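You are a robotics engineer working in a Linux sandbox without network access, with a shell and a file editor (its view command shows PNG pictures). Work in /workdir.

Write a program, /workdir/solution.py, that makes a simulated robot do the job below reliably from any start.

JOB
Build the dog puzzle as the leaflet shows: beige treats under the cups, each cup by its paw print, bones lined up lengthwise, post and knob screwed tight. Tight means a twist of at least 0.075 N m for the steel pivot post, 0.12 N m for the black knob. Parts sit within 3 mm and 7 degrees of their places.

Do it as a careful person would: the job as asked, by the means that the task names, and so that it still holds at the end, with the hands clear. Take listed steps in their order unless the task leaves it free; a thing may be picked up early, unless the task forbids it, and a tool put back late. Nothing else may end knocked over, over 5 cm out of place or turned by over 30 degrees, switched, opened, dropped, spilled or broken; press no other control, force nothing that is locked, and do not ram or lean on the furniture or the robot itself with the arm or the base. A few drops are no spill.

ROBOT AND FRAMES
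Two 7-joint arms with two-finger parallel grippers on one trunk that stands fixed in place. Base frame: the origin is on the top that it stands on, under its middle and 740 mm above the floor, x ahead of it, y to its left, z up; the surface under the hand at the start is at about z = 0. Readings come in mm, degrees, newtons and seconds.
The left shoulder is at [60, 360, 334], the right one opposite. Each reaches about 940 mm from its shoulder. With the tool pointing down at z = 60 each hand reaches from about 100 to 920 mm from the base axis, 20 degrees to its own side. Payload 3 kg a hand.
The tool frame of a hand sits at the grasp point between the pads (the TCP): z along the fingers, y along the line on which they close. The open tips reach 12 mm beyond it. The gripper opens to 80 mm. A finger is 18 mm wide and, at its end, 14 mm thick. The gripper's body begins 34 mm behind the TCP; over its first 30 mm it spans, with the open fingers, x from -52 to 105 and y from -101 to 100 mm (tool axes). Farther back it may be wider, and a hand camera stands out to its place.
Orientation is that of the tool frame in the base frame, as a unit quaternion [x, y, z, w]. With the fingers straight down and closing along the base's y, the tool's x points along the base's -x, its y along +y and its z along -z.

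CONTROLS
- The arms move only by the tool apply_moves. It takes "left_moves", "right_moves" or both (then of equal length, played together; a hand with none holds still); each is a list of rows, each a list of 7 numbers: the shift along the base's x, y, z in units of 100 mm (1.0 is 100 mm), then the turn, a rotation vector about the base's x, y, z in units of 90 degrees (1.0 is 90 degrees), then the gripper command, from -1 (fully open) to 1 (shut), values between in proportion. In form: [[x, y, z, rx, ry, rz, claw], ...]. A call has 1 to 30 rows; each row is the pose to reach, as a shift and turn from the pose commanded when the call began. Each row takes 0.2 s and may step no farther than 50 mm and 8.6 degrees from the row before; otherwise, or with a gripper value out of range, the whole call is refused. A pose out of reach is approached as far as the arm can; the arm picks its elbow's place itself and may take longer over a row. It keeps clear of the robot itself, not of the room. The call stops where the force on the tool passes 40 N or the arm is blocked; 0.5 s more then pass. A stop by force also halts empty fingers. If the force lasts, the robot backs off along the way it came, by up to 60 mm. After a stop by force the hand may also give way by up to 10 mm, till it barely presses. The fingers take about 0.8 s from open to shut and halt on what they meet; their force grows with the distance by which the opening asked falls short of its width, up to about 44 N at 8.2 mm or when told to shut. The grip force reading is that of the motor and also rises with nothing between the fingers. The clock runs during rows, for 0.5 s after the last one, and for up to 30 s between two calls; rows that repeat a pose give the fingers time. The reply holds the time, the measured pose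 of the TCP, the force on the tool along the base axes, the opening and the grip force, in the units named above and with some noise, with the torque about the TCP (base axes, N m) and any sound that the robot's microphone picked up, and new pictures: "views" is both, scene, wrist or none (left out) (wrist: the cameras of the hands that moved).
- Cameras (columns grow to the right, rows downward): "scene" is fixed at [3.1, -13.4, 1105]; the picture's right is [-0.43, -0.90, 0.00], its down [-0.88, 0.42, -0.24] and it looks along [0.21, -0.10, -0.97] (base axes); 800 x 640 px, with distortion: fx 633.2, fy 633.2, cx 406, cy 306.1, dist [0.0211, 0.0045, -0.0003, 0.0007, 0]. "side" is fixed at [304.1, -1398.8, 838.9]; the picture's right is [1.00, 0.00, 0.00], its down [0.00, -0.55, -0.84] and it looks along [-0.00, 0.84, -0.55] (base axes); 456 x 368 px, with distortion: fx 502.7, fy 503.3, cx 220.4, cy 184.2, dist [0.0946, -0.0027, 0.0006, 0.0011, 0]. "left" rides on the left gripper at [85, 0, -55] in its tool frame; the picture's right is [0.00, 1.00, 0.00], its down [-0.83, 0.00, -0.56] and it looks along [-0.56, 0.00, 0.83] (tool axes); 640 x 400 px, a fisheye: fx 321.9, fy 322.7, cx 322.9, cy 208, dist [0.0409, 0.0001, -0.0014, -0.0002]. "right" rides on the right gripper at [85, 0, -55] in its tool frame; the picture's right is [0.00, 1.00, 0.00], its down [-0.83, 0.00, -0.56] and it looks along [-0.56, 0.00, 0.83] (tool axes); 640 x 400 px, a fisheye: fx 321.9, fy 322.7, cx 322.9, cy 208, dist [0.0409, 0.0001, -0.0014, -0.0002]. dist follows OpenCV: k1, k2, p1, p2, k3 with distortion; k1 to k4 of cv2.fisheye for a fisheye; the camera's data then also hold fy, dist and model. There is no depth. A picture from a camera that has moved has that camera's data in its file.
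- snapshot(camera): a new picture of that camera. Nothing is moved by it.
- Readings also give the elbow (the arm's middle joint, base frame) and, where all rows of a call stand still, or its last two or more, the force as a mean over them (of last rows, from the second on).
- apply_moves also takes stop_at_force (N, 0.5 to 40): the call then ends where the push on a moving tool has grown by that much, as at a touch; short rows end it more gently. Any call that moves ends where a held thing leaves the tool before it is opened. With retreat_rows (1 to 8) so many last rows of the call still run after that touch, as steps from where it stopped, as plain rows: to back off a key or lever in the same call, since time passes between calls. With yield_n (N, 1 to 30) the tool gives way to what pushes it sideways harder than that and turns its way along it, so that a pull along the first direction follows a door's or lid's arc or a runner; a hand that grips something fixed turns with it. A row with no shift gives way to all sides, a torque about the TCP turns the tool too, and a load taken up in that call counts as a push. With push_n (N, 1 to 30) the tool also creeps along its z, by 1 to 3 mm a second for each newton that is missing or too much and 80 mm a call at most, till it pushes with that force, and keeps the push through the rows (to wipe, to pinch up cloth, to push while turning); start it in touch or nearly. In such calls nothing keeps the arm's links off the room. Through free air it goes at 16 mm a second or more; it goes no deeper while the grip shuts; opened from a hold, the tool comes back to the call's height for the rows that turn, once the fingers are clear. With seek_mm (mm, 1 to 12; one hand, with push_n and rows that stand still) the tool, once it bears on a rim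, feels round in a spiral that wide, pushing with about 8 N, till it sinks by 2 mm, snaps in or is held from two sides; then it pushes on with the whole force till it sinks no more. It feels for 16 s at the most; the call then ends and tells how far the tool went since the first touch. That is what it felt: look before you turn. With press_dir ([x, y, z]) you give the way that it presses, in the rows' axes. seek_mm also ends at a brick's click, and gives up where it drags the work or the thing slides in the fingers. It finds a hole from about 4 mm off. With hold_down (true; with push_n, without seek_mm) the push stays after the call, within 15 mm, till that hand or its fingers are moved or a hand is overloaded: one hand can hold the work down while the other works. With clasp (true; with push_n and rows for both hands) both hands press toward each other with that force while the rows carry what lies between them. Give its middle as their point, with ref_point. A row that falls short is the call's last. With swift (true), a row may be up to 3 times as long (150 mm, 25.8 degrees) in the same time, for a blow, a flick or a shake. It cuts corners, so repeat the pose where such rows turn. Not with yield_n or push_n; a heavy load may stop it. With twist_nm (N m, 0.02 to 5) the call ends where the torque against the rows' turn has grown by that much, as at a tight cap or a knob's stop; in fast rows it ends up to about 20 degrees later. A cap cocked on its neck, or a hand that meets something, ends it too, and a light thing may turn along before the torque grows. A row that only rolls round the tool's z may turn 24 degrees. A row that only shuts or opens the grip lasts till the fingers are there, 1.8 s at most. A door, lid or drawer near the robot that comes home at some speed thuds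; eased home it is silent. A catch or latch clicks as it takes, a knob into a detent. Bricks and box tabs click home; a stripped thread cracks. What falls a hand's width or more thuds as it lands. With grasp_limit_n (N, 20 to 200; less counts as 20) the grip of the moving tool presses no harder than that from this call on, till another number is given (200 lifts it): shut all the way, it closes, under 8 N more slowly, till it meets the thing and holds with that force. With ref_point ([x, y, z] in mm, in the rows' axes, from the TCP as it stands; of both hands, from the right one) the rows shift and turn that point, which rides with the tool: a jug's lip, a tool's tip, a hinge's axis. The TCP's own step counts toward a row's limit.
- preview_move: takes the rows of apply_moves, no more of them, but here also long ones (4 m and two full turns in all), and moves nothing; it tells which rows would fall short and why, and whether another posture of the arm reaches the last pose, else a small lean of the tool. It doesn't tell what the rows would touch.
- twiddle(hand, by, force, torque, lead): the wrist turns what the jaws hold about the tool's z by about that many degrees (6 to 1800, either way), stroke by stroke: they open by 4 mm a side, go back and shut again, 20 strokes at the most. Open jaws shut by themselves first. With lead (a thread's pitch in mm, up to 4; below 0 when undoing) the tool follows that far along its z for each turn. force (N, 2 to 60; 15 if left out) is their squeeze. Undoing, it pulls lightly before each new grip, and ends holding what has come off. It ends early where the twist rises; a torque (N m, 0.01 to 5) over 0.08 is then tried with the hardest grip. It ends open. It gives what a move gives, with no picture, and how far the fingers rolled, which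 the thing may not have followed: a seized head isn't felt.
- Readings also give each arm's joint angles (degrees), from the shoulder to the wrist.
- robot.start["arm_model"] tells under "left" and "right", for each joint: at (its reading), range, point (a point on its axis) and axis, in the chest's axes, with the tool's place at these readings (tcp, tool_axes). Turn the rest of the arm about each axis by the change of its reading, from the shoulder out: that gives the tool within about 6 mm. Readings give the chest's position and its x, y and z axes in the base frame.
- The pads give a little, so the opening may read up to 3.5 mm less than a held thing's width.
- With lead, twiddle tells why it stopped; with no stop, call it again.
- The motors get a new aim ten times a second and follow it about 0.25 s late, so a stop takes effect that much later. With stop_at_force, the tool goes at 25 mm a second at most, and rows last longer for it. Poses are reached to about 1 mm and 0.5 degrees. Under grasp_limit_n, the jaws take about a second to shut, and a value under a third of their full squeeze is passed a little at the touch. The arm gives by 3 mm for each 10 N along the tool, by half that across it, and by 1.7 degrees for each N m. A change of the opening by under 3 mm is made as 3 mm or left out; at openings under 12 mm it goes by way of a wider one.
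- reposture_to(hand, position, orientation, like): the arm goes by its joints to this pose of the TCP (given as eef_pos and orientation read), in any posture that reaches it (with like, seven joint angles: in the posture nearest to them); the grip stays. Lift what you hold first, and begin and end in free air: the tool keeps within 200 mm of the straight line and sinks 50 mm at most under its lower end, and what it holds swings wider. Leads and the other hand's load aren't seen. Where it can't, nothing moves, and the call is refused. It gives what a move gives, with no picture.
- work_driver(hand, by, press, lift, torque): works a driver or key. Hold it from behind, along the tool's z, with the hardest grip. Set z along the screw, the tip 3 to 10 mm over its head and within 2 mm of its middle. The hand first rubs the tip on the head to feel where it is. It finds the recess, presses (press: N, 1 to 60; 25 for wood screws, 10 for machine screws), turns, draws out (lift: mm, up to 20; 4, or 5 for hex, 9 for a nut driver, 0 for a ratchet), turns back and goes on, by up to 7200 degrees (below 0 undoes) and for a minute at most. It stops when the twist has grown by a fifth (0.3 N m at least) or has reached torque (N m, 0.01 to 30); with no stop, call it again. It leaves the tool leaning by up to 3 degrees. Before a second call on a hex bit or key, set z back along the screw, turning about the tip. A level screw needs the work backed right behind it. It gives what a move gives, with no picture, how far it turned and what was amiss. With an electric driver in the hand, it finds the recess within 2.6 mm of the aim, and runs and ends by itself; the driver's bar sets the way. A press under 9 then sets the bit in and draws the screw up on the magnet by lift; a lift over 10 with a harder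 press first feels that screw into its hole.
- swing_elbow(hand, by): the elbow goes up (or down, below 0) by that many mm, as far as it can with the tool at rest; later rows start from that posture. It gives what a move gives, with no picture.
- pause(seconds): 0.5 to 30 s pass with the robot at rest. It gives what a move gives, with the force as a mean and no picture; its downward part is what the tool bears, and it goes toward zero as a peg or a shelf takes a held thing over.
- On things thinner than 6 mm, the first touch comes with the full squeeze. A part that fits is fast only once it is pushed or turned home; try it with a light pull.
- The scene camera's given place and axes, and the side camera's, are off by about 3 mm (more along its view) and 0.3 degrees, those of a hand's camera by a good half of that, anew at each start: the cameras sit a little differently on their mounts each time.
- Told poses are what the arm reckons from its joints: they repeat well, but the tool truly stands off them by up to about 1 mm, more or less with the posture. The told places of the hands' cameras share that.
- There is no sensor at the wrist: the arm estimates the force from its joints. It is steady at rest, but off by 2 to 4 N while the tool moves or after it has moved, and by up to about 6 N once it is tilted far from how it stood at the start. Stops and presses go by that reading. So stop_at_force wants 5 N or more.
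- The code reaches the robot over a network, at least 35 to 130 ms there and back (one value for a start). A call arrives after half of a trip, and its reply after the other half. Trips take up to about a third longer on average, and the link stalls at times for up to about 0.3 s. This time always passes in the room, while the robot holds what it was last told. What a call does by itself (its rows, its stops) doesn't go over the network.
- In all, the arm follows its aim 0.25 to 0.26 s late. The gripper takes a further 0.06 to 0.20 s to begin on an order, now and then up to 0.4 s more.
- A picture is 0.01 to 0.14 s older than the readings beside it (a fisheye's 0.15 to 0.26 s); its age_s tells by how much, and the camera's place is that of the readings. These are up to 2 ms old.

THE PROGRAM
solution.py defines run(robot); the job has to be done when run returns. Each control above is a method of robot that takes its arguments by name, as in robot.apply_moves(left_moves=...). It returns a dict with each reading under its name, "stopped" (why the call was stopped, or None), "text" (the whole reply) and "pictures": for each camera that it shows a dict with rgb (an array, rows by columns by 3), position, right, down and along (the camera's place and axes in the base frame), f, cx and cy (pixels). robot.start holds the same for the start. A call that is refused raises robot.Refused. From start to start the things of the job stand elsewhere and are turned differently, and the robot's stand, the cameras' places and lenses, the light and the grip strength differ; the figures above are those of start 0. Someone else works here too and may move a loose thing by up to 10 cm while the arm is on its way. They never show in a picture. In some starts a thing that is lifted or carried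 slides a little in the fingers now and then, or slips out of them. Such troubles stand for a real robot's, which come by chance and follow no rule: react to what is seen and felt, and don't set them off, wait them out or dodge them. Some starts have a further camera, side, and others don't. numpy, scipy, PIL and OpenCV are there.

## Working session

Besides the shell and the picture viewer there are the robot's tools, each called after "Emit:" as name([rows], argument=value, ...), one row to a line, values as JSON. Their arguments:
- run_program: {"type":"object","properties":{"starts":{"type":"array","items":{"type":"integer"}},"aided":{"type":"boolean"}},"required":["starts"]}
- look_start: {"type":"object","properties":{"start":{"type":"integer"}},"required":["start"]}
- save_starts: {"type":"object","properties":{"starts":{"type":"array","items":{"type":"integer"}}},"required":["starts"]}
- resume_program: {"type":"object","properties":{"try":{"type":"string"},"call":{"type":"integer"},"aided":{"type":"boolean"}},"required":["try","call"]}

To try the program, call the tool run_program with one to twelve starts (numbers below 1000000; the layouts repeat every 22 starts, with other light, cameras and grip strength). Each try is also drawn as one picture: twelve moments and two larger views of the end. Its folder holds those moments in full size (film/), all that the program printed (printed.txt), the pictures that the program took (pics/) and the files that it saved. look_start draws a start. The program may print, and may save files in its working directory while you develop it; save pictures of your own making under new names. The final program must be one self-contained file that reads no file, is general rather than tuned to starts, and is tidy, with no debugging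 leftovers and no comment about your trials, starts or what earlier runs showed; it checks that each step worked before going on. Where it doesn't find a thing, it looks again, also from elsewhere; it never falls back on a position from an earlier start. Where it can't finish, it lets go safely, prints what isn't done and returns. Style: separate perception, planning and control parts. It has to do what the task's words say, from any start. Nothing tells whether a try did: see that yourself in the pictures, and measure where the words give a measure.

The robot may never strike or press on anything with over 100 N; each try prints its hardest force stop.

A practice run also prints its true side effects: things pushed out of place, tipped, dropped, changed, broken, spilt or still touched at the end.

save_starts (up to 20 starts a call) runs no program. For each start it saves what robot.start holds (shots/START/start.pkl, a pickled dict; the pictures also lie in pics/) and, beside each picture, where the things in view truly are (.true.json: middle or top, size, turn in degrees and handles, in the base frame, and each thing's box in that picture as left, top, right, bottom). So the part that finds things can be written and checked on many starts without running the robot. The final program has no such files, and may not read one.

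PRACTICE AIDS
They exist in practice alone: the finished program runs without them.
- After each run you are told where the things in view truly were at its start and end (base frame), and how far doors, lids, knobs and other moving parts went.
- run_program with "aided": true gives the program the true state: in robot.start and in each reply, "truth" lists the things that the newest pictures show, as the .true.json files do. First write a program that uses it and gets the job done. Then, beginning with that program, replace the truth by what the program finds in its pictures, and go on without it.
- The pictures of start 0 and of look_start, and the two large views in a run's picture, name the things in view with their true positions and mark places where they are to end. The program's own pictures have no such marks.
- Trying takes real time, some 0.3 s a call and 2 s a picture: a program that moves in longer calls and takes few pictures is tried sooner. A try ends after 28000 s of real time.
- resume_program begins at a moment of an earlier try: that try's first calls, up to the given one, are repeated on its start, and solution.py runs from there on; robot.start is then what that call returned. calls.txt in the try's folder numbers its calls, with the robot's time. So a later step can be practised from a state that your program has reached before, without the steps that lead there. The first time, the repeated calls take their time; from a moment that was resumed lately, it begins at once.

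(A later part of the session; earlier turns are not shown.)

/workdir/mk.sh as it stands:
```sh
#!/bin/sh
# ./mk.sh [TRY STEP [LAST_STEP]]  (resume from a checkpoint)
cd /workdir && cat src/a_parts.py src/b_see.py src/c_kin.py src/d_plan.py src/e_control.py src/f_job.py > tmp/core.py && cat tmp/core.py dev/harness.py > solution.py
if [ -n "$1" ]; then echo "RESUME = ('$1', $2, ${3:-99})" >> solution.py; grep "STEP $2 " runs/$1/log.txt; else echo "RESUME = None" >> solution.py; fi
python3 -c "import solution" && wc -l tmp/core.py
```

```bash
cd /workdir; sed -n '/STEP 5/,/STEP 6/p' runs/082_start1063/log.txt | cut -c1-330 | head -70
```

```text
#102 t200 STEP 5 blue cup
#102 t200 plan blue cup [148.1 217.6 0.0] right 3.96 105.00 Grip(width=22, pitch=8, offset=0.0, side=0.0, skew=0.0, tip=0.0, higher=0.0, wall=False) [83.2 22.2 -1.9 125.4 9.0 25.4 -31.3] 111.60 direct
#104 t206 seen [148.3 217.5 0.0] 0.76 0.25 False
#106 t210 bottom [148.5 217.5 0.1] 0.75 0.99 [6.6 0.1 45.5]
#107 t212 grip 20.80 44.50
#110 t215 SLIP reposture_to right [208.6 170.6 130.9] from [148.2 217.6 120.7] w 0.00
#110 t215 PRINT the right arm was stopped: stopped (right hand): the held thing left the tool; the commanded pose is now the measured one
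#113 t219 plan blue cup [202.9 320.0 0.0] right 57.20 167.08 Grip(width=0, pitch=16, offset=np.float64(3.089082969176644), side=np.float64(7.347880794884119e-16), skew=np.int64(90), tip=0.0, higher=np.float64(54.91275689687298), wall=False) [44.1 46.2 38.3 90.4 -13.6 52.2 -85.5] 167.08 [216.1 277.0 0.0]
#116 t227 seen [201.8 319.4 0.0] 0.61 1.23 False
#120 t237 drag [14.2 -43.5 -0.4] -6.83 [1.8 -0.2 1.1]
#121 t239 plan blue cup [188.8 308.3 0.0] right 90.11 131.80 Grip(width=0, pitch=16, offset=np.float64(9.089082969176642), side=np.float64(-6.0), skew=np.int64(60), tip=0.0, higher=np.float64(54.91275689687298), wall=False) [40.7 41.8 40.0 101.9 -19.4 36.9 -46.0] 131.80 [222.4 338.3 0.0]
#123 t245 seen [189.2 308.1 0.0] 0.57 0.43 False
#127 t255 drag [32.7 29.5 -0.3] -7.63 [-0.8 -1.9 -0.1]
#128 t257 plan blue cup [193.6 295.1 0.0] right 59.31 163.95 Grip(width=0, pitch=16, offset=np.float64(3.089082969176644), side=np.float64(7.347880794884119e-16), skew=np.int64(90), tip=0.0, higher=np.float64(54.91275689687298), wall=False) [41.6 41.5 39.0 99.0 -11.9 47.3 -82.9] 163.95 [192.8 250.1 0.0]
#130 t262 seen [193.9 294.7 0.0] 0.57 0.44 False
#134 t273 drag [-2.2 -45.2 0.0] -6.93 [2.5 0.9 2.0]
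#135 t275 plan blue cup [182.5 267.6 0.0] right 54.42 152.27 Grip(width=0, pitch=16, offset=np.float64(3.089082969176644), side=np.float64(7.347880794884119e-16), skew=np.int64(90), tip=0.0, higher=np.float64(54.91275689687298), wall=False) [38.6 35.9 40.3 109.6 -10.5 38.9 -71.7] 152.27 [172.6 223.7 0.0]
#137 t280 seen [182.3 267.7 0.0] 0.51 0.18 False
#141 t290 drag [-10.4 -43.8 0.3] -7.53 [3.5 0.3 1.0]
#142 t292 plan blue cup [167.7 259.5 0.0] right 59.93 143.79 Grip(width=0, pitch=16, offset=np.float64(3.089082969176644), side=np.float64(7.347880794884119e-16), skew=np.int64(90), tip=0.0, higher=np.float64(54.91275689687298), wall=False) [38.0 33.8 41.3 114.2 -11.7 34.0 -61.3] 143.79 [162.8 214.7 0.0]
#144 t298 seen [166.9 259.6 0.0] 0.56 0.77 False
#148 t308 drag [-4.8 -45.4 -0.3] -7.43 [0.9 1.1 1.1]
#149 t310 plan blue cup [156.5 253.3 0.0] right 64.90 135.13 Grip(width=0, pitch=16, offset=np.float64(3.089082969176644), side=np.float64(7.347880794884119e-16), skew=np.int64(90), tip=0.0, higher=np.float64(54.91275689687298), wall=False) [37.0 32.4 42.5 117.8 -14.7 29.9 -49.5] 135.13 [145.0 209.8 0.0]
#151 t315 seen [156.1 253.3 0.0] 0.57 0.45 False
#155 t325 drag [-12.2 -44.4 -0.1] -6.73 [1.6 -0.1 1.5]
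#156 t327 PRINT the blue cup can't be brought to its place
#159 t332 plan blue cup [147.7 246.5 0.0] right 65.65 125.66 Grip(width=0, pitch=16, offset=np.float64(3.089082969176644), side=np.float64(7.347880794884119e-16), skew=np.int64(90), tip=0.0, higher=np.float64(54.91275689687298), wall=False) [35.4 31.5 44.2 121.0 -20.2 26.4 -35.0] 125.66 [192.5 250.9 0.0]
#161 t338 seen [147.2 246.9 0.0] 0.59 0.66 False
#165 t348 drag [45.9 3.6 0.2] -7.13 [1.6 -0.7 1.9]
#166 t350 plan blue cup [151.2 231.3 0.0] right 51.51 119.65 Grip(width=0, pitch=0, offset=np.float64(9.089082969176642), side=np.float64(-6.0), skew=np.int64(90), tip=0.0, higher=np.float64(54.91275689687298), wall=False) [80.2 23.3 0.0 116.6 -0.1 40.1 -39.3] 119.65 [190.3 253.6 0.0]
#168 t355 REFUSED reposture_to it found no way there; nothing moved
#168 t355 steer [22.6 -5.2 -20.5 -0.7 8.9 6.2 0.3] [-18.0 1.2 18.5 -0.2 -11.6 0.7 7.8]
#171 t358 REFUSED reposture_to it found no way there; nothing moved
#171 t358 steer [-0.1 4.9 0.1 1.0 -0.2 -5.9 0.2] [0.2 0.0 -0.2 0.0 0.1 -0.0 -0.1]
#173 t360 steered [-4.5 0.1 4.6 0.1 -2.7 -0.1 1.7]
#174 t361 seen [151.1 231.5 0.0] 0.67 0.22 False
#178 t371 drag [39.3 21.6 -0.2] -6.11 [-0.5 2.3 1.9]
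#179 t373 plan blue cup [142.4 233.7 0.0] right 53.28 124.76 Grip(width=0, pitch=16, offset=np.float64(3.089082969176644), side=np.float64(7.347880794884119e-16), skew=np.int64(90), tip=0.0, higher=np.float64(54.91275689687298), wall=False) [86.4 21.0 -5.0 123.4 28.9 26.6 -67.7] 124.76 [123.2 193.0 0.0]
#181 t379 seen [142.5 233.8 0.0] 0.61 0.16 False
#185 t390 drag [-20.1 -41.6 0.1] -7.23 [3.1 0.8 2.6]
#186 t392 plan blue cup [127.4 229.7 0.0] right 56.82 118.78 Grip(width=0, pitch=16, offset=np.float64(3.089082969176644), side=np.float64(7.347880794884119e-16), skew=np.int64(90), tip=0.0, higher=np.float64(54.91275689687298), wall=False) [89.3 20.0 -5.9 125.7 28.4 23.6 -59.8] 118.78 [104.1 191.2 0.0]
#188 t397 seen [126.9 230.0 0.0] 0.60 0.57 False
#192 t407 drag [-23.5 -38.9 -0.2] -6.73 [2.4 1.1 2.3]
#193 t409 plan blue cup [114.8 228.1 0.0] right 66.08 109.86 Grip(width=0, pitch=16, offset=np.float64(3.089082969176644), side=np.float64(7.347880794884119e-16), skew=np.int64(90), tip=0.0, higher=np.float64(54.91275689687298), wall=False) [91.9 19.4 -6.8 127.7 25.7 20.2 -47.1] 109.86 [159.1 220.2 0.0]
#195 t414 seen [114.5 227.9 0.0] 0.60 0.34 False
#199 t424 drag [45.0 -7.9 -0.5] -6.03 [1.2 -0.9 2.8]
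#200 t426 plan blue cup [115.2 217.2 0.0] right 52.26 100.21 Grip(width=0, pitch=16, offset=np.float64(3.089082969176644), side=np.float64(7.347880794884119e-16), skew=np.int64(90), tip=0.0, higher=np.float64(54.91275689687298), wall=False) [92.9 17.9 -7.4 131.0 21.3 16.8 -33.7] 100.21 [159.5 225.2 0.0]
#202 t432 seen [115.8 216.9 0.0] 0.65 0.61 False
#206 t442 drag [43.5 6.9 0.0] -5.93 [0.2 0.2 1.4]
#207 t444 PRINT the blue cup can't be brought to its place
#210 t449 plan blue cup [106.9 226.9 0.0] right 86.14 139.53 Grip(width=0, pitch=16, offset=np.float64(9.089082969176642), side=np.float64(-6.0), skew=np.int64(120), tip=0.0, higher=np.float64(54.91275689687298), wall=False) [87.6 19.7 -4.4 124.5 30.2 30.2 -81.4] 139.53 [151.1 218.7 0.0]
#212 t456 seen [106.9 226.8 0.0] 0.65 0.10 False
#216 t467 drag [43.6 -8.3 -1.0] -8.83 [-0.1 -1.7 2.3]
#217 t469 plan blue cup [98.3 219.0 0.0] right 57.82 107.65 Grip(width=0, pitch=16, offset=np.float64(9.089082969176642), side=np.float64(-6.0), skew=np.int64(90), tip=0.0, higher=np.float64(54.91275689687298), wall=False) [94.4 17.7 -8.0 130.7 25.9 18.4 -44.2] 107.65 [68.0 185.7 0.0]
#219 t475 seen [98.9 219.0 0.0] 0.65 0.54 False
#223 t485 drag [-31.1 -33.7 -0.1] -7.93 [2.7 -1.1 1.2]
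#224 t487 plan blue cup [83.2 214.6 0.0] right 60.70 97.29 Grip(width=0, pitch=16, offset=np.float64(9.089082969176642), side=np.float64(-6.0), skew=np.int64(90), tip=0.0, higher=np.float64(54.91275689687298), wall=False) [32.9 26.9 49.5 130.9 -44.6 20.9 19.9] 97.29 [47.4 187.4 0.0]
#226 t495 seen [83.8 213.6 0.0] 0.57 1.25 False
#230 t505 drag [-36.5 -27.0 -0.3] -8.83 [2.6 0.3 2.2]
#231 t507 plan blue cup [73.2 216.6 0.0] right 64.41 89.11 Grip(width=0, pitch=16, offset=np.float64(9.089082969176642), side=np.float64(-6.0), skew=np.int64(90), tip=0.0, higher=np.float64(54.91275689687298), wall=False) [35.7 26.1 48.2 130.5 -48.5 21.9 33.1] 89.11 [111.8 193.5 0.0]
#233 t513 seen [72.8 217.4 0.0] 0.57 0.87 False
#237 t524 drag [39.6 -24.3 -0.4] -8.13 [1.5 -0.2 1.6]
#238 t526 plan blue cup [42.8 174.4 0.0] right 43.49 -61.57 Grip(width=np.float64(50.00000000000001), pitch=-31, offset=np.float64(17.84192393862083), side=0, skew=0, tip=0.0, higher=30.0, wall=False) [-1.4 78.4 76.3 138.9 -105.9 43.3 -154.6] -0.00 [445.0 -120.1 0.0]
#243 t540 seen [42.0 172.9 0.0] 0.48 1.63 False
#245 t546 bottom [42.3 172.9 -1.3] 0.80 1.00 [-9.6 0.4 50.5]
#246 t548 grip 0.00 32.90
#246 t548 PRINT the fingers missed the blue cup
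#249 t552 plan blue cup [46.2 187.8 0.0] right 29.86 143.69 Grip(width=22, pitch=16, offset=np.float64(-17.504079755808526), side=0.0, skew=0, tip=-81, higher=0.0, wall=False) [32.7 34.7 49.3 133.6 -34.8 19.0 -35.9] 120.00 [420.0 79.9 0.0]
#253 t562 seen [47.4 188.5 0.0] 0.64 1.42 False
#255 t569 bottom [47.1 189.0 -0.7] 0.41 0.59 [-12.3 -0.5 21.1]
```

```bash
cd /workdir; cat src/b_see.py
```

```text
# =============================================================================
# Perception
# =============================================================================

TABLE_CHROMA = np.array([-0.13, -0.22])     # of the blue table in white light
GREY_CHROMA = np.array([0.05, 0.06])        # of the white, grey and black parts
TABLE_AREA = np.array([(-40.0, -800.0), (740.0, 800.0)])
OPPONENT = np.array([[1 / 3, 1 / 3, 1 / 3], [0.707, -0.707, 0], [0.408, 0.408, -0.816]], np.float32).T
NO_MOUNT_ERROR = np.zeros(6)
FAR = 3000.0


def sample(image, pixels):
    """The image's values at these (column, row) places; 0 outside it."""
    flat = np.asarray(pixels, np.float32).reshape(-1, 2)
    rows = -(-len(flat) // 1024)
    grid = np.resize(flat, (max(rows, 1), 1024, 2))
    values = cv2.remap(image, grid, None, cv2.INTER_LINEAR)
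    return values.reshape(-1, *image.shape[2:])[:len(flat)].reshape(*np.shape(pixels)[:-1], *image.shape[2:])


def within(values, limits, softness):
    """1 inside the limits, falling softly to 0 outside them."""
    return np.clip(np.minimum(values - limits[0], limits[1] - values) / softness + 0.5, 0, 1)


def vividness(level):
    """The share of its saturation that a colour with this pixel level keeps in a picture."""
    return np.maximum(1 - (level / 265) ** 2, 0.33)


class Colours:
    """A picture's hue and saturation, its brightness over that of the table near by, and how like the table each pixel is."""

    def __init__(self, logs, cast, clear):
        vivid = vividness(np.exp(logs[..., 0]))
        chroma = (logs[..., 1:] - cast.astype(np.float32)) / vivid[..., None]
        self.hue = np.degrees(np.arctan2(chroma[..., 1], chroma[..., 0])) % 360
        self.saturation, self.off_grey = length(chroma), length(chroma - GREY_CHROMA)
        self.table = within(length(chroma - TABLE_CHROMA) * np.sqrt(vivid), (-1, 0.14), 0.06).astype(np.float32) * clear
        self.light = self.over_table(logs[..., 0] - np.log(vivid) / 2)
        warmth = self.over_table(logs[..., 2])
        self.bleached = within(vivid, (-1, 0.5), 0.15) * within(self.light, (0.05, 9), 0.1) * within(warmth, (0.035, 0.5), 0.03)

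    def over_table(self, image):
        small = cv2.resize(np.dstack([self.table * image, self.table]), None, fx=0.25, fy=0.25, interpolation=cv2.INTER_AREA)
        sums = (cv2.GaussianBlur(small, (0, 0), 6) + 0.02 * cv2.GaussianBlur(small, (0, 0), 25)
                + 1e-4 * small.mean((0, 1)) + 1e-8 * np.float32([image.mean() - 0.3, 1]))
        return image - cv2.resize(sums[..., 0] / sums[..., 1], image.shape[::-1])

    def likeness(self, tint):
        """For each pixel, how well it agrees with a tint, from 0 to 1."""
        like = within(self.saturation if tint.hue else self.off_grey, tint.saturation, 0.08) * within(self.light, tint.light, 0.25)
        like = like * within(self.hue, tint.hue, 8) if tint.hue else like
        return (np.maximum(like, self.bleached) * (1 - self.table) if tint.pale else like).astype(np.float32)


class View:
    """One picture: its lens, its colours, and how far each pixel sees before a known thing is in the way."""

    def __init__(self, picture, mount=NO_MOUNT_ERROR, cast=None):
        self.told = np.eye(4)
        self.told[:3, :3] = Rotation.from_matrix(
            np.array([picture["right"], picture["down"], picture["along"]]).T).as_matrix()
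        self.told[:3, 3] = picture["position"]
        self.remount(mount)
        self.focal = np.array([picture["f"], picture.get("fy", picture["f"])])
        self.middle = np.array([picture["cx"], picture["cy"]])
        self.bend = np.asarray(picture.get("dist", np.zeros(5)), float)
        self.fisheye = picture.get("model") == "fisheye"
        rgb = np.asarray(picture["rgb"], np.float32)
        self.sharp = cv2.GaussianBlur(rgb, (0, 0), 0.7) @ OPPONENT
        self.logs = np.log(cv2.GaussianBlur(rgb, (0, 0), 1.0) + 6) @ OPPONENT
        self.grain = np.median(self.contrast(self.sharp[::4, 2:], self.sharp[::4, :-2]))
        self.clear = np.zeros(rgb.shape[:2], np.float32)
        self.clear[3:-3, 3:-3] = FAR
        self.cast = cast
        self._colours = None

    def remount(self, mount):
        """Correct the camera's told place by a shift and a turn in its own axes."""
        self.mount = np.array(mount, float)
        self.pose = self.told @ frame(mount[:3], mount[3:])
        self.eye = origin(self.pose)

    def project(self, points):
        local = (points - self.eye) @ self.pose[:3, :3]
        radial = length(local[..., :2]) + 1e-9
        if self.fisheye:
            angle = np.arctan2(radial, local[..., 2])
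            spread = angle * np.polyval([*self.bend[::-1], 1], angle ** 2)
        else:
            slope = radial / np.maximum(local[..., 2], 1)
            spread = slope * np.polyval([self.bend[1], self.bend[0], 1], np.minimum(slope ** 2, 2))
        return local[..., :2] * (spread / radial)[..., None] * self.focal + self.middle

    def scale(self, points):
        """Pixels to a millimetre at these points."""
        return self.focal[0] / length(points - self.eye)

    def screen(self, outline, distance):
        mask = cv2.fillConvexPoly(np.zeros(self.clear.shape, np.uint8), cv2.convexHull(np.rint(outline).astype(np.int32)), 1)
        np.minimum(self.clear, distance, out=self.clear, where=mask > 0)

    def cover(self, points):
        """Rule out what lies behind the solid that these points span."""
        ahead = points[(points - self.eye) @ self.pose[:3, 2] > 1]
        if len(ahead) > 2:
            self.screen(self.project(ahead), length(ahead - self.eye).min() - 15)

    def cover_balls(self, middles, radii):
        for middle, radius in zip(middles, radii):
            if (middle - self.eye) @ self.pose[:3, 2] > radius:
                self.screen(circle(1.1 * radius * self.scale(middle) + 2, 16, self.project(middle)),
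                            length(middle - self.eye) - radius)

    def without(self, solids):
        """This view with what lies behind these solids ruled out."""
        view = copy.copy(self)
        view.clear = self.clear.copy()
        for points in solids:
            view.cover(points)
        return view

    def shows(self, points):
        return sample(self.clear, np.rint(self.project(points))) > length(points - self.eye)

    @staticmethod
    def contrast(one, other):
        level = (one[..., 0] + other[..., 0]) / 2
        return length((one - other) * (1, 1.3, 1.3)) / ((level + 20) * vividness(level))

    def find_cast(self):
        """The camera's colour cast, told from the table in the shade, which fills most of a view from high up."""
        spots = lifted(lattice(np.arange(150, 500, 8), np.arange(-400, 400, 8)), 0)
        logs = sample(self.logs, self.project(spots[self.shows(spots)]))
        logs = logs[logs[:, 0] < np.percentile(logs[:, 0], 70)]
        casts = logs[:, 1:] - TABLE_CHROMA * vividness(np.exp(logs[:, :1]))
        return np.median(casts[casts[:, 1] < np.percentile(casts[:, 1], 70)], 0)

    @property
    def colours(self):
        if self._colours is None:
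            self._colours = Colours(self.logs, self.cast, self.clear == FAR)
        return self._colours

    def plan(self, image, area, z, cell):
        """The image laid out on a level plane (x down the rows), and where that plane is in sight."""
        xs, ys = (np.arange(low, high, cell) for low, high in area.T)
        points = lifted(lattice(xs, ys), z).reshape(len(xs), len(ys), 3)
        seen = self.shows(points)
        return sample(image.astype(np.float32), self.project(points)) * seen, seen

    def find_edges(self, lines, reach):
        """Look across each line element for the nearest strong edge: its pixel, normal, offset and strength."""
        pixels = self.project(lines[:, :3])
        normals = unit(self.project(lines[:, :3] + 0.1 * lines[:, 3:]) - pixels)[:, ::-1] * (1, -1)
        span = np.ceil(np.clip(reach * np.median(self.scale(lines[:, :3])), 2, 24))
        steps = np.arange(-span - 1.5, span + 1.6, 0.5)
        strip = sample(self.sharp, pixels[:, None] + steps[:, None] * normals[:, None])
        slope, steps = self.contrast(strip[:, 4:], strip[:, :-4]), steps[2:-2]
        peaks = (slope[:, 1:-1] >= slope[:, :-2]) & (slope[:, 1:-1] >= slope[:, 2:])
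        merit = slope[:, 1:-1] * peaks * np.exp(-0.5 * (steps[1:-1] / span) ** 2)
        best = merit.argmax(1) + 1
        before, peak, after = (slope[np.arange(len(lines)), best + k] for k in (-1, 0, 1))
        offsets = steps[best] + np.clip(0.25 * (before - after) / np.minimum(before - 2 * peak + after, -1e-9), -1, 1)
        return pixels + offsets[:, None] * normals, normals, offsets, merit.max(1) / max(self.grain, 0.012)

    def visible_edges(self, shape, pose):
        """The edges of a shape that this view can show, in the shape's own axes, and their share of all."""
        lines = shape.edges(carry(inverse(pose), self.eye))
        shown = self.shows(carry(pose, lines[:, :3]))
        return lines[shown], shown.mean()


@dataclass
class Fit:
    pose: np.ndarray
    support: float      # the share of the edges in view that the picture bears out
    shown: float        # the share of the edges that is in view


def align(views, shape, guess, slack, reaches=(3, 2, 1, 1), mount_slack=NO_MOUNT_ERROR):
    """Move a shape till its edges lie on those in the pictures.

    The slack says how far off the guess may be, along and about the shape's own
    axes.  With a mount slack, the views' common mounting error is solved for too.
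    """
    sigma = np.r_[slack, mount_slack].astype(float)
    loose = np.flatnonzero(sigma)
    state, mounts = np.zeros(12), [view.mount for view in views]

    def settle(values):
        if np.any(mount_slack):
            for view, mount in zip(views, mounts):
                view.remount(mount + values[6:])
        return guess @ frame(values[:3], values[3:6])

    def misses(values):
        pose = settle(values)
        return np.concatenate([((view.project(carry(pose, points)) - found) * normals).sum(1)
                               for view, points, found, normals in matches])

    for reach in reaches:
        pose, matches, trust = settle(state), [], []
        for view in views:
            lines, _ = view.visible_edges(shape, pose)
            if len(lines) > 5:
                found, normals, _, strength = view.find_edges(placed_lines(pose, lines), reach)
                matches.append((view, lines[:, :3], found, normals))
                trust.append(np.clip((strength - 1.5) / 6, 0, 1))
        if not matches:
            return Fit(guess, 0.0, 0.0)
        for _ in range(4):
            miss = misses(state)
            slopes = np.stack([(misses(state + 0.01 * np.eye(12)[k]) - miss) / 0.01 for k in loose], 1)
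            weights = np.concatenate(trust) / (1 + (miss / max(0.6, 0.3 * reach)) ** 2)
            normal = slopes.T @ (slopes * weights[:, None]) + np.diag(sigma[loose] ** -2)
            state[loose] -= np.linalg.solve(normal, slopes.T @ (weights * miss) + state[loose] / sigma[loose] ** 2)
    return check_fit(views, shape, settle(state))


def check_fit(views, shape, pose):
    """How well the pictures bear out a shape at this pose."""
    agreeing, shares = [np.zeros(0)], []
    for view in views:
        lines, share = view.visible_edges(shape, pose)
        shares.append(share)
        if len(lines) > 5:
            lines = placed_lines(pose, lines)
            _, _, offsets, strength = view.find_edges(lines, 1)
            agreeing.append((strength > 3) & (abs(offsets) < np.maximum(1.0, 0.6 * view.scale(lines[:, :3]))))
    agreeing = np.concatenate(agreeing)
    return Fit(pose, agreeing.sum() / max(len(agreeing), 12), float(np.mean(shares)))


def spot(view, like, kind, area, foot, most):
    """Poses in the area at which a patch of the kind's colour has the kind's outline, the best first."""
    shape = kind.shape
    cell = 1.5 if shape.radius < 40 else 3.0
    area = area + np.array([[-1], [1]]) * (shape.radius + 10)
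    like, seen = view.plan(like, area, foot + shape.level, cell)
    stride = int(np.ceil(shape.radius / 12 / cell))
    seeds = np.argwhere(cv2.GaussianBlur(like, (0, 0), 8 / cell)[::stride, ::stride] > 0.15) * stride * cell + area[0]
    layers = np.dstack([like, seen.astype(np.float32)])

    def merits(guesses):
        turn = np.exp(1j * np.radians(guesses[:, 2:]))
        means = []
        for points in (shape.face, shape.halo):
            spots = turn * (points @ (1, 1j)) + ((guesses[:, :2] - area[0]) @ (1, 1j))[:, None]
            means.append(sample(layers, np.stack([spots.imag, spots.real], -1) / cell).mean(1).T)
        (face, face_seen), (halo, halo_seen) = means
        return face / np.maximum(face_seen, 0.75) - (halo + 0.3 * (1 - halo_seen))

    if not len(seeds):
        return []
    yaws = np.arange(0, shape.period, 10) if shape.period else [0]
    guesses = np.vstack([lifted(seeds, yaw) for yaw in yaws])
    scores = np.concatenate([merits(chunk) for chunk in np.array_split(guesses, 1 + len(guesses) // 2000)])
    nudges = lattice((-1, 0, 1), (-1, 0, 1), (-1, 0, 1) if shape.period else (0,))
    found = []
    while len(found) < most and scores.max() > 0.2:
        best = guesses[scores.argmax()]
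        for step in (3, 3, 2, 1, 1):
            nearby = best + step * nudges
            best = nearby[merits(nearby).argmax()]
        found.append(Part(kind, upright((best[0], best[1], foot), best[2]), merits(best[None])[0]))
        scores[scores.argmax()] = 0
        scores[length(guesses[:, :2] - best[:2]) < 1.5 * shape.radius] = 0
    return found


def match_silhouette(view, like, shape, pose, reach):
    """Slide a convex part over its support till its silhouette covers the like pixels best.  Returns the merit and the pose."""
    rings = view.project(carry(pose, shape.rings))
    middle = carry(pose, shape.height / 2 * UP)
    rim, span = (int(np.clip(size * view.scale(middle), 2, 50)) for size in (5, reach))
    corner = np.floor(rings.min((0, 1))).astype(int) - rim - 2
    size = np.minimum(np.ptp(rings, axis=(0, 1)).astype(int), 400) + 2 * rim + 6
    face = np.zeros(size[::-1], np.uint8)
    for piece in zip(rings, rings[1:]):
        cv2.fillConvexPoly(face, cv2.convexHull(np.rint(8 * (np.vstack(piece) - corner)).astype(np.int32)), 1, shift=3)
    halo = (cv2.distanceTransform(1 - face, cv2.DIST_L2, 3) <= rim + 1) - cv2.dilate(face, np.ones((3, 3)))
    pixels = lattice(*(np.arange(-span, count + span) for count in size[::-1]))[:, ::-1] + corner
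    seen = sample(view.clear, pixels) > length(middle - view.eye)
    layers = [layer.reshape(size[::-1] + 2 * span).astype(np.float32) for layer in (sample(like, pixels) * seen, seen)]
    (inside, inside_seen), (outside, outside_seen) = (
        [cv2.matchTemplate(layer, (mask / mask.sum()).astype(np.float32), cv2.TM_CCORR) for layer in layers] for mask in (face, halo))
    _, merit, _, best = cv2.minMaxLoc(inside / np.maximum(inside_seen, 0.75) - outside - 0.3 * (1 - outside_seen))
    slopes = view.project(middle + np.eye(3)[:2]) - view.project(middle)
    return merit, shifted(pose, (*np.linalg.solve(slopes.T, np.subtract(best, span)), 0))


def hollow(view, part):
    """Whether the middle of a round part's top is clearly darker than the ring round it."""
    middle, ring = (sample(view.logs, view.project(carry(part.pose, lifted(circle(radius), part.kind.shape.height))))
                    for radius in (2.5, 8.7))
    return ring[:, 0].mean() - middle[:, 0].mean() > 0.3


def refine(view, like, part):
    """A rough sighting, bettered by the part's silhouette and then by its edges, and scored by both."""
    kind, shape = part.kind, part.kind.shape
    slack = (5, 5, 2, 0.3, 0.3, 5) if kind is BOARD else (5, 5, 0, 0, 0, 5 if shape.period else 0)
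    guesses = [(part.score, part.pose @ upright((0, 0, 0), turn)) for turn in range(0, 360 if shape.period == 360 else 1, 15)]
    for reach in (45, 15) if kind is BOARD else (20, 6) if kind.standing else (10,) if shape.radius < 40 else ():
        guesses = sorted((match_silhouette(view, like, shape, pose, reach) for _, pose in guesses), key=lambda guess: -guess[0])
    fits = [(merit, align([view], shape, pose, slack, (12, 8, 5, 3, 1) if kind is BOARD else (3, 2, 1))) for merit, pose in guesses[:8]]
    merit, fit = max(fits, key=lambda pair: pair[0] * pair[1].support)
    return Part(kind, upright((*origin(fit.pose)[:2], part.pose[2, 3]), yaw_of(fit.pose)), merit * fit.support)


def sight(view, kind, area=TABLE_AREA, foot=0.0):
    """The parts of a kind in this view, found by their colour and borne out by their edges."""
    like = view.colours.likeness(kind.tint)
    parts = [refine(view, like, part) for part in spot(view, like, kind, area, foot, kind.count + (4 if kind.shape.radius < 20 else 1))]
    parts = [part for part in parts if part.score > 0.25
             and (kind.shape.period or kind in CUPS or hollow(view, part) == bool(kind.shape.bore))]
    return sorted(parts, key=lambda part: -part.score)


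def recognise(view, part):
    """A part that its edges alone show to be still about where it was, in a list, which is empty if they don't."""
    fit = align([view], part.kind.shape, part.pose, (4, 4, 0, 0, 0, 4 if part.kind.shape.period else 0), (4, 2, 1))
    return [Part(part.kind, fit.pose, 0.55 * fit.support)] if fit.support > 0.75 and fit.shown > 0.7 else []


def around(pose, reach):
    return origin(pose)[:2] + np.array([[-reach], [reach]])


def overlap(part, other):
    """Whether two sightings claim the same place."""
    return any(a.kind.shape.depth(carry(inverse(a.pose), origin(b.pose))[None])[0] > -5
               for a, b in ((part, other), (other, part)))


def measure_held(view, kind, tool, hold):
    """Where a part is between the fingers.  It may have slid down since it was taken, or swung about the pads."""
    shape = kind.shape
    slack = (0.6, 0.3, 2.5, 0.3, 1.0, 0.5 if shape.period else 0)
    fit = align([view], shape, tool @ hold, slack)
    guesses = [tool @ hold @ frame(-slide * UP) for slide in np.arange(5, min(shape.height - kind.tip_height, 27), 5)]
    guesses += [tool @ frame(turn=(0, swing, 0)) @ hold for swing in (-13, -6, 6, 13)]
    others = [align([view], shape, guess, np.multiply(slack, 1.5)) for guess in guesses if fit.support < 0.68]
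    return max([fit, *others], key=lambda other: other.support + 0.12 * (other is fit))


def measure_base(view, shape, pose):
    """Where the board, or a bone on it, is now.  It may have been pushed or turned a little."""
    slack = (3, 3, 1, 0.2, 0.2, 1.5)
    fit = align([view], shape, pose, slack, (5, 3, 2, 1, 1))
    guesses = [upright((0, 0, 0), turn) for turn in (-14, -6, 6, 14)] + [frame(shift) for shift in lifted(circle(8, 6), 0)]
    others = [align([view], shape, pose @ guess, slack, (5, 3, 2, 1, 1)) for guess in guesses if fit.support < 0.65]
    return max([fit, *others], key=lambda other: other.support + 0.08 * (other is fit))


def calibrate(views, board):
    """Solve for a hand camera's mounting error from views of the board at several turns of the wrist."""
    slack, mount_slack = (5, 5, 0.3, 0.3, 0.3, 3), (2, 2, 3, 0.3, 0.3, 0.3)
    pose = align(views, BARE_BOARD, board, slack, (8, 5, 3), mount_slack).pose
    pose = max((pose, pose @ upright((0, 0, 0), 180)), key=lambda pose: check_fit(views, PRINTED_BOARD, pose).support)
    return align(views, PRINTED_BOARD, pose, slack, (2, 1, 1), mount_slack)


def read_paws(views, board):
    """The cups in the order of the wells, as the colours of the paw prints beside the wells tell."""
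    gaps = np.zeros((len(PAWS), len(CUPS)))
    for view, (k, paw) in itertools.product(views, enumerate(PAWS)):
        pad = carry(board, lifted(circle(2.5, 8, paw + PAW_PAD), BOARD_TOP))
        if view.shows(pad).all():
            hue = np.median(sample(view.colours.hue, view.project(pad)))
            gaps[k] += [abs(wrapped(hue - np.mean(cup.tint.hue))) for cup in CUPS]
    order = min(itertools.permutations(range(len(CUPS))), key=lambda order: gaps[range(len(PAWS)), order].sum())
    return [CUPS[k] for k in order]


def find_surroundings(views, board):
    """The table's extent, and points on the leaflet, which leans back from where the table is lost from sight."""
    cell, area = 5.0, np.array([(150.0, -1000.0), (900.0, 1000.0)])
    xs, ys = (np.arange(low, high, cell) for low, high in area.T)
    table, seen = np.max([view.plan(view.colours.table, area, 0, cell) for view in views], 0)
    bare = cv2.morphologyEx((table > 0.5).astype(np.uint8), cv2.MORPH_OPEN, np.ones((4, 4)))
    far_edge = xs[bare.sum(1) * cell > 200].max(initial=700)
    bare[(seen == 0) & (xs > 450)[:, None]] = 1
    corners = (carry(board, lifted(BARE_BOARD.outline, 0))[:, :2] - area[0]) / cell
    cv2.fillConvexPoly(bare, np.rint(corners[:, ::-1]).astype(np.int32), 1)
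    bare = cv2.morphologyEx(bare, cv2.MORPH_CLOSE, np.ones((21, 21))) > 0
    across = np.flatnonzero(bare[xs < 450].mean(0) > 0.5)
    bare[xs < 450] = True
    foot = np.array([(xs[np.argmin(bare[:, k])] - cell, ys[k]) for k in across[3:-3:2] if not bare[xs < 680, k].all()])
    lean = np.tan(np.radians(28))
    leaflet = [lifted(foot.reshape(-1, 2) + (z * lean, 0), z) for z in np.arange(0, 275, 15)]
    return np.array([(-FAR, ys[across[0]]), (far_edge, ys[across[-1]])]), np.vstack(leaflet)


class World:
    """What is known of the table: the board, the loose parts, the fitted parts and the things round them."""

    def __init__(self, board, table, leaflet):
        self.board = Part(BOARD, board)
        self.table, self.leaflet = table, leaflet
        self.loose, self.fitted = [], []
        self.strays = set()     # the kinds that have been dropped or lost: they may lie toppled, or on the board
        self.post_in_block = True

    def move(self, part, pose):
        """Note where a part of the puzzle is now.  The board takes the fitted parts along; the others can only turn."""
        if part is self.board:
            change = upright((*origin(pose)[:2], 0), yaw_of(pose)) @ inverse(part.pose)
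            for other in (part, *self.fitted):
                other.pose = change @ other.pose
        else:
            part.pose = upright(origin(part.pose), yaw_of(pose))

    def standing_posts(self):
        return [Part(POST, raised(part.pose, POST_IN_BLOCK))
                for part in self.loose if part.kind is BLOCK and self.post_in_block]

    def parts(self):
        return [self.board, *self.fitted, *self.loose, *self.standing_posts()]

    def built(self, kind):
        return next(part for part in (self.board, *self.fitted) if part.kind is kind)

    def best(self, kind):
        """The most convincing loose parts of a kind, as many as there can be."""
        if kind is POST:
            return [Part(POST, raised(block.pose, POST_IN_BLOCK)) for block in self.best(BLOCK)]
        left = kind.count - sum(part.kind is kind for part in self.fitted)
        return sorted((part for part in self.loose if kind in (part.kind, part.kind.standing)), key=lambda part: -part.score)[:left]

    def forget(self, part):
        self.loose = [other for other in self.loose if other is not part]

    def miss(self, kind):
        self.strays |= {kind} & set(LOOSE_KINDS)

    def take(self, part):
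        self.forget(part)
        self.post_in_block &= part.kind is not POST

    def put_back(self, part):
        if part.kind is POST:
            self.post_in_block = True
        else:
            self.loose.append(part)

    @staticmethod
    def doubt(parts):
        """Let new sightings outweigh these."""
        for part in parts:
            part.score /= 2

    def look_for(self, view, expected):
        """The part that a close view shows for an expected one, or None."""
        self.doubt(part for part in self.loose if apart(part.pose, expected.pose) < 1)
        self.observe(view, around(expected.pose, 130))
        self.loose = [part for part in self.loose if part.score > 0.05]
        return min(self.best(expected.kind.standing or expected.kind), key=lambda part: apart(part.pose, expected.pose), default=None)

    def sightings(self, view, area):
        """All that looks like a loose part in an area, the most convincing first.  On the board, a part is less likely."""
        view = view.without([self.leaflet, *(part.skin for part in self.fitted)])
        toppled = [lying for kind in self.strays for lying in TOPPLED.get(kind, [])]
        parts = [replace(part, score=0.7 * part.score) for kind in (*self.strays, *toppled) if kind.tint not in (WOOD, BEIGE.tint)
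                 for part in sight(view, kind, area, BOARD_TOP) if overlap(part, self.board)]
        view = view.without([self.board.skin])
        parts += [part for kind in (*LOOSE_KINDS, *toppled) for part in sight(view, kind, area)]
        return sorted(parts, key=lambda part: -part.score)

    def observe(self, view, area=TABLE_AREA):
        """Bring the loose parts in an area up to date with a view."""
        table, seen, past = view.colours.table, [], view
        for part in self.sightings(view, area):
            behind_leaflet = length(self.leaflet[:, :2] - origin(part.pose)[:2]).min(initial=FAR) < 12
            if past.shows(part.skin).mean() > 0.3 and not behind_leaflet and not any(overlap(part, other) for other in seen):
                seen.append(part)
                past = past.without([part.skin])
        view = view.without([self.leaflet, self.board.skin, *(part.skin for part in self.fitted)])
        for old in list(self.loose):
            if within(origin(old.pose)[:2], area, 1).all() and not any(overlap(old, new) for new in seen):
                seen += recognise(view, old)
            face = carry(old.pose, lifted(old.kind.shape.face, old.kind.shape.level))
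            rivals = [new for new in seen if overlap(old, new)]
            gone = view.shows(face).mean() > 0.7 and sample(table, view.project(face)).mean() > 0.6
            if gone or any(new.score > (0.6 if new.kind is old.kind else 0.9) * old.score for new in rivals):
                self.forget(old)
            else:
                seen = [new for new in seen if new not in rivals]
        self.loose += seen
```

```bash
cd /workdir; ./mk.sh; diff -q solution.py runs/082_start1063/solution.py; df -h /workdir | tail -1; du -sh runs; cat dev/brief.sh; cat dev/sum.py | head -40
```

```text
2254 tmp/core.py
/dev/vda        252G  8.3G   73G  11% /
6.4G	runs
#!/bin/sh
# brief.sh RUN "pattern" [width]
grep -E "$2" runs/$1*/log.txt | sed -E 's/np.(float|int)64//g; s/Grip\(width=//; s/([0-9]\.[0-9])[0-9]+/\1/g; s/\) \[.*//; s/(pitch|offset|side|skew|tip|higher)=//g; s/, wall=False//' | cut -c1-${3:-130}
"""Short summary of tries: odd lines of the log only."""
import sys,glob,re,os
for R in sys.argv[1:]:
  for d in sorted(glob.glob(f'/workdir/runs/{R}*')):
    if not os.path.exists(d+'/log.txt'): print('==',d,'no log'); continue
    L=open(d+'/log.txt').read().split('\n'); print('==',os.path.basename(d)); step=''; out=[]
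    for l in L:
        w=l.split(); num=lambda t:[float(x) for x in re.findall(r'-?\d+\.\d+',t)]
        if len(w)<3 or not l.startswith('#'): continue
        k=w[2]; v=num(l); odd=False
        if k=='STEP': step=l.split('STEP')[1]; continue
        if k=='calib': odd=len(v)>6 and v[6]<.9
        elif k=='plan': odd=v[3]>40 or 'direct' not in l; l=re.sub(r'Grip\(width=[^,]*, ','(',l).replace('offset','o').replace('pitch','p').replace('side','s').replace('skew','k')
        elif k=='seen': odd=v[3]<.4 or v[4]>5 or 'True' in l
        elif k=='bottom': odd=v[3]<.55
        elif k=='held': odd=max(map(abs,v[:3]))>2.2 or max(map(abs,v[3:6]))>2 or v[6]<.35
        elif k=='base': odd=max(map(abs,v[:3]))>2.4 or abs(v[3])>1.2 or v[4]<.7
        elif k=='lower': odd=abs(v[0])>2.5
        elif k=='rest': odd=max(map(abs,v[:2]))>2.8 or abs(v[2])>3.9 or abs(v[3])>2 or v[4]<.42
        elif k=='post': odd=v[3]>2.5 or v[-1]<.55
        elif k=='grip': odd=False
        elif k=='twiddle': odd=w[3]=='True' and not (v[0]<15 or 325<v[0]<365 or 650<v[0]<700); l=' '.join(w[:5])+' '+str(v[1:4])
        elif k in('no','SWING','END','REFUSED'): odd=False
        else: odd=True
        if odd: out.append(f'{step[:12]:12}|'+l[:130])
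    print('\n'.join(out[:int(os.environ.get('N',30))]+(['...']+out[-2:] if len(out)>int(os.environ.get('N',30)) else [])))
```

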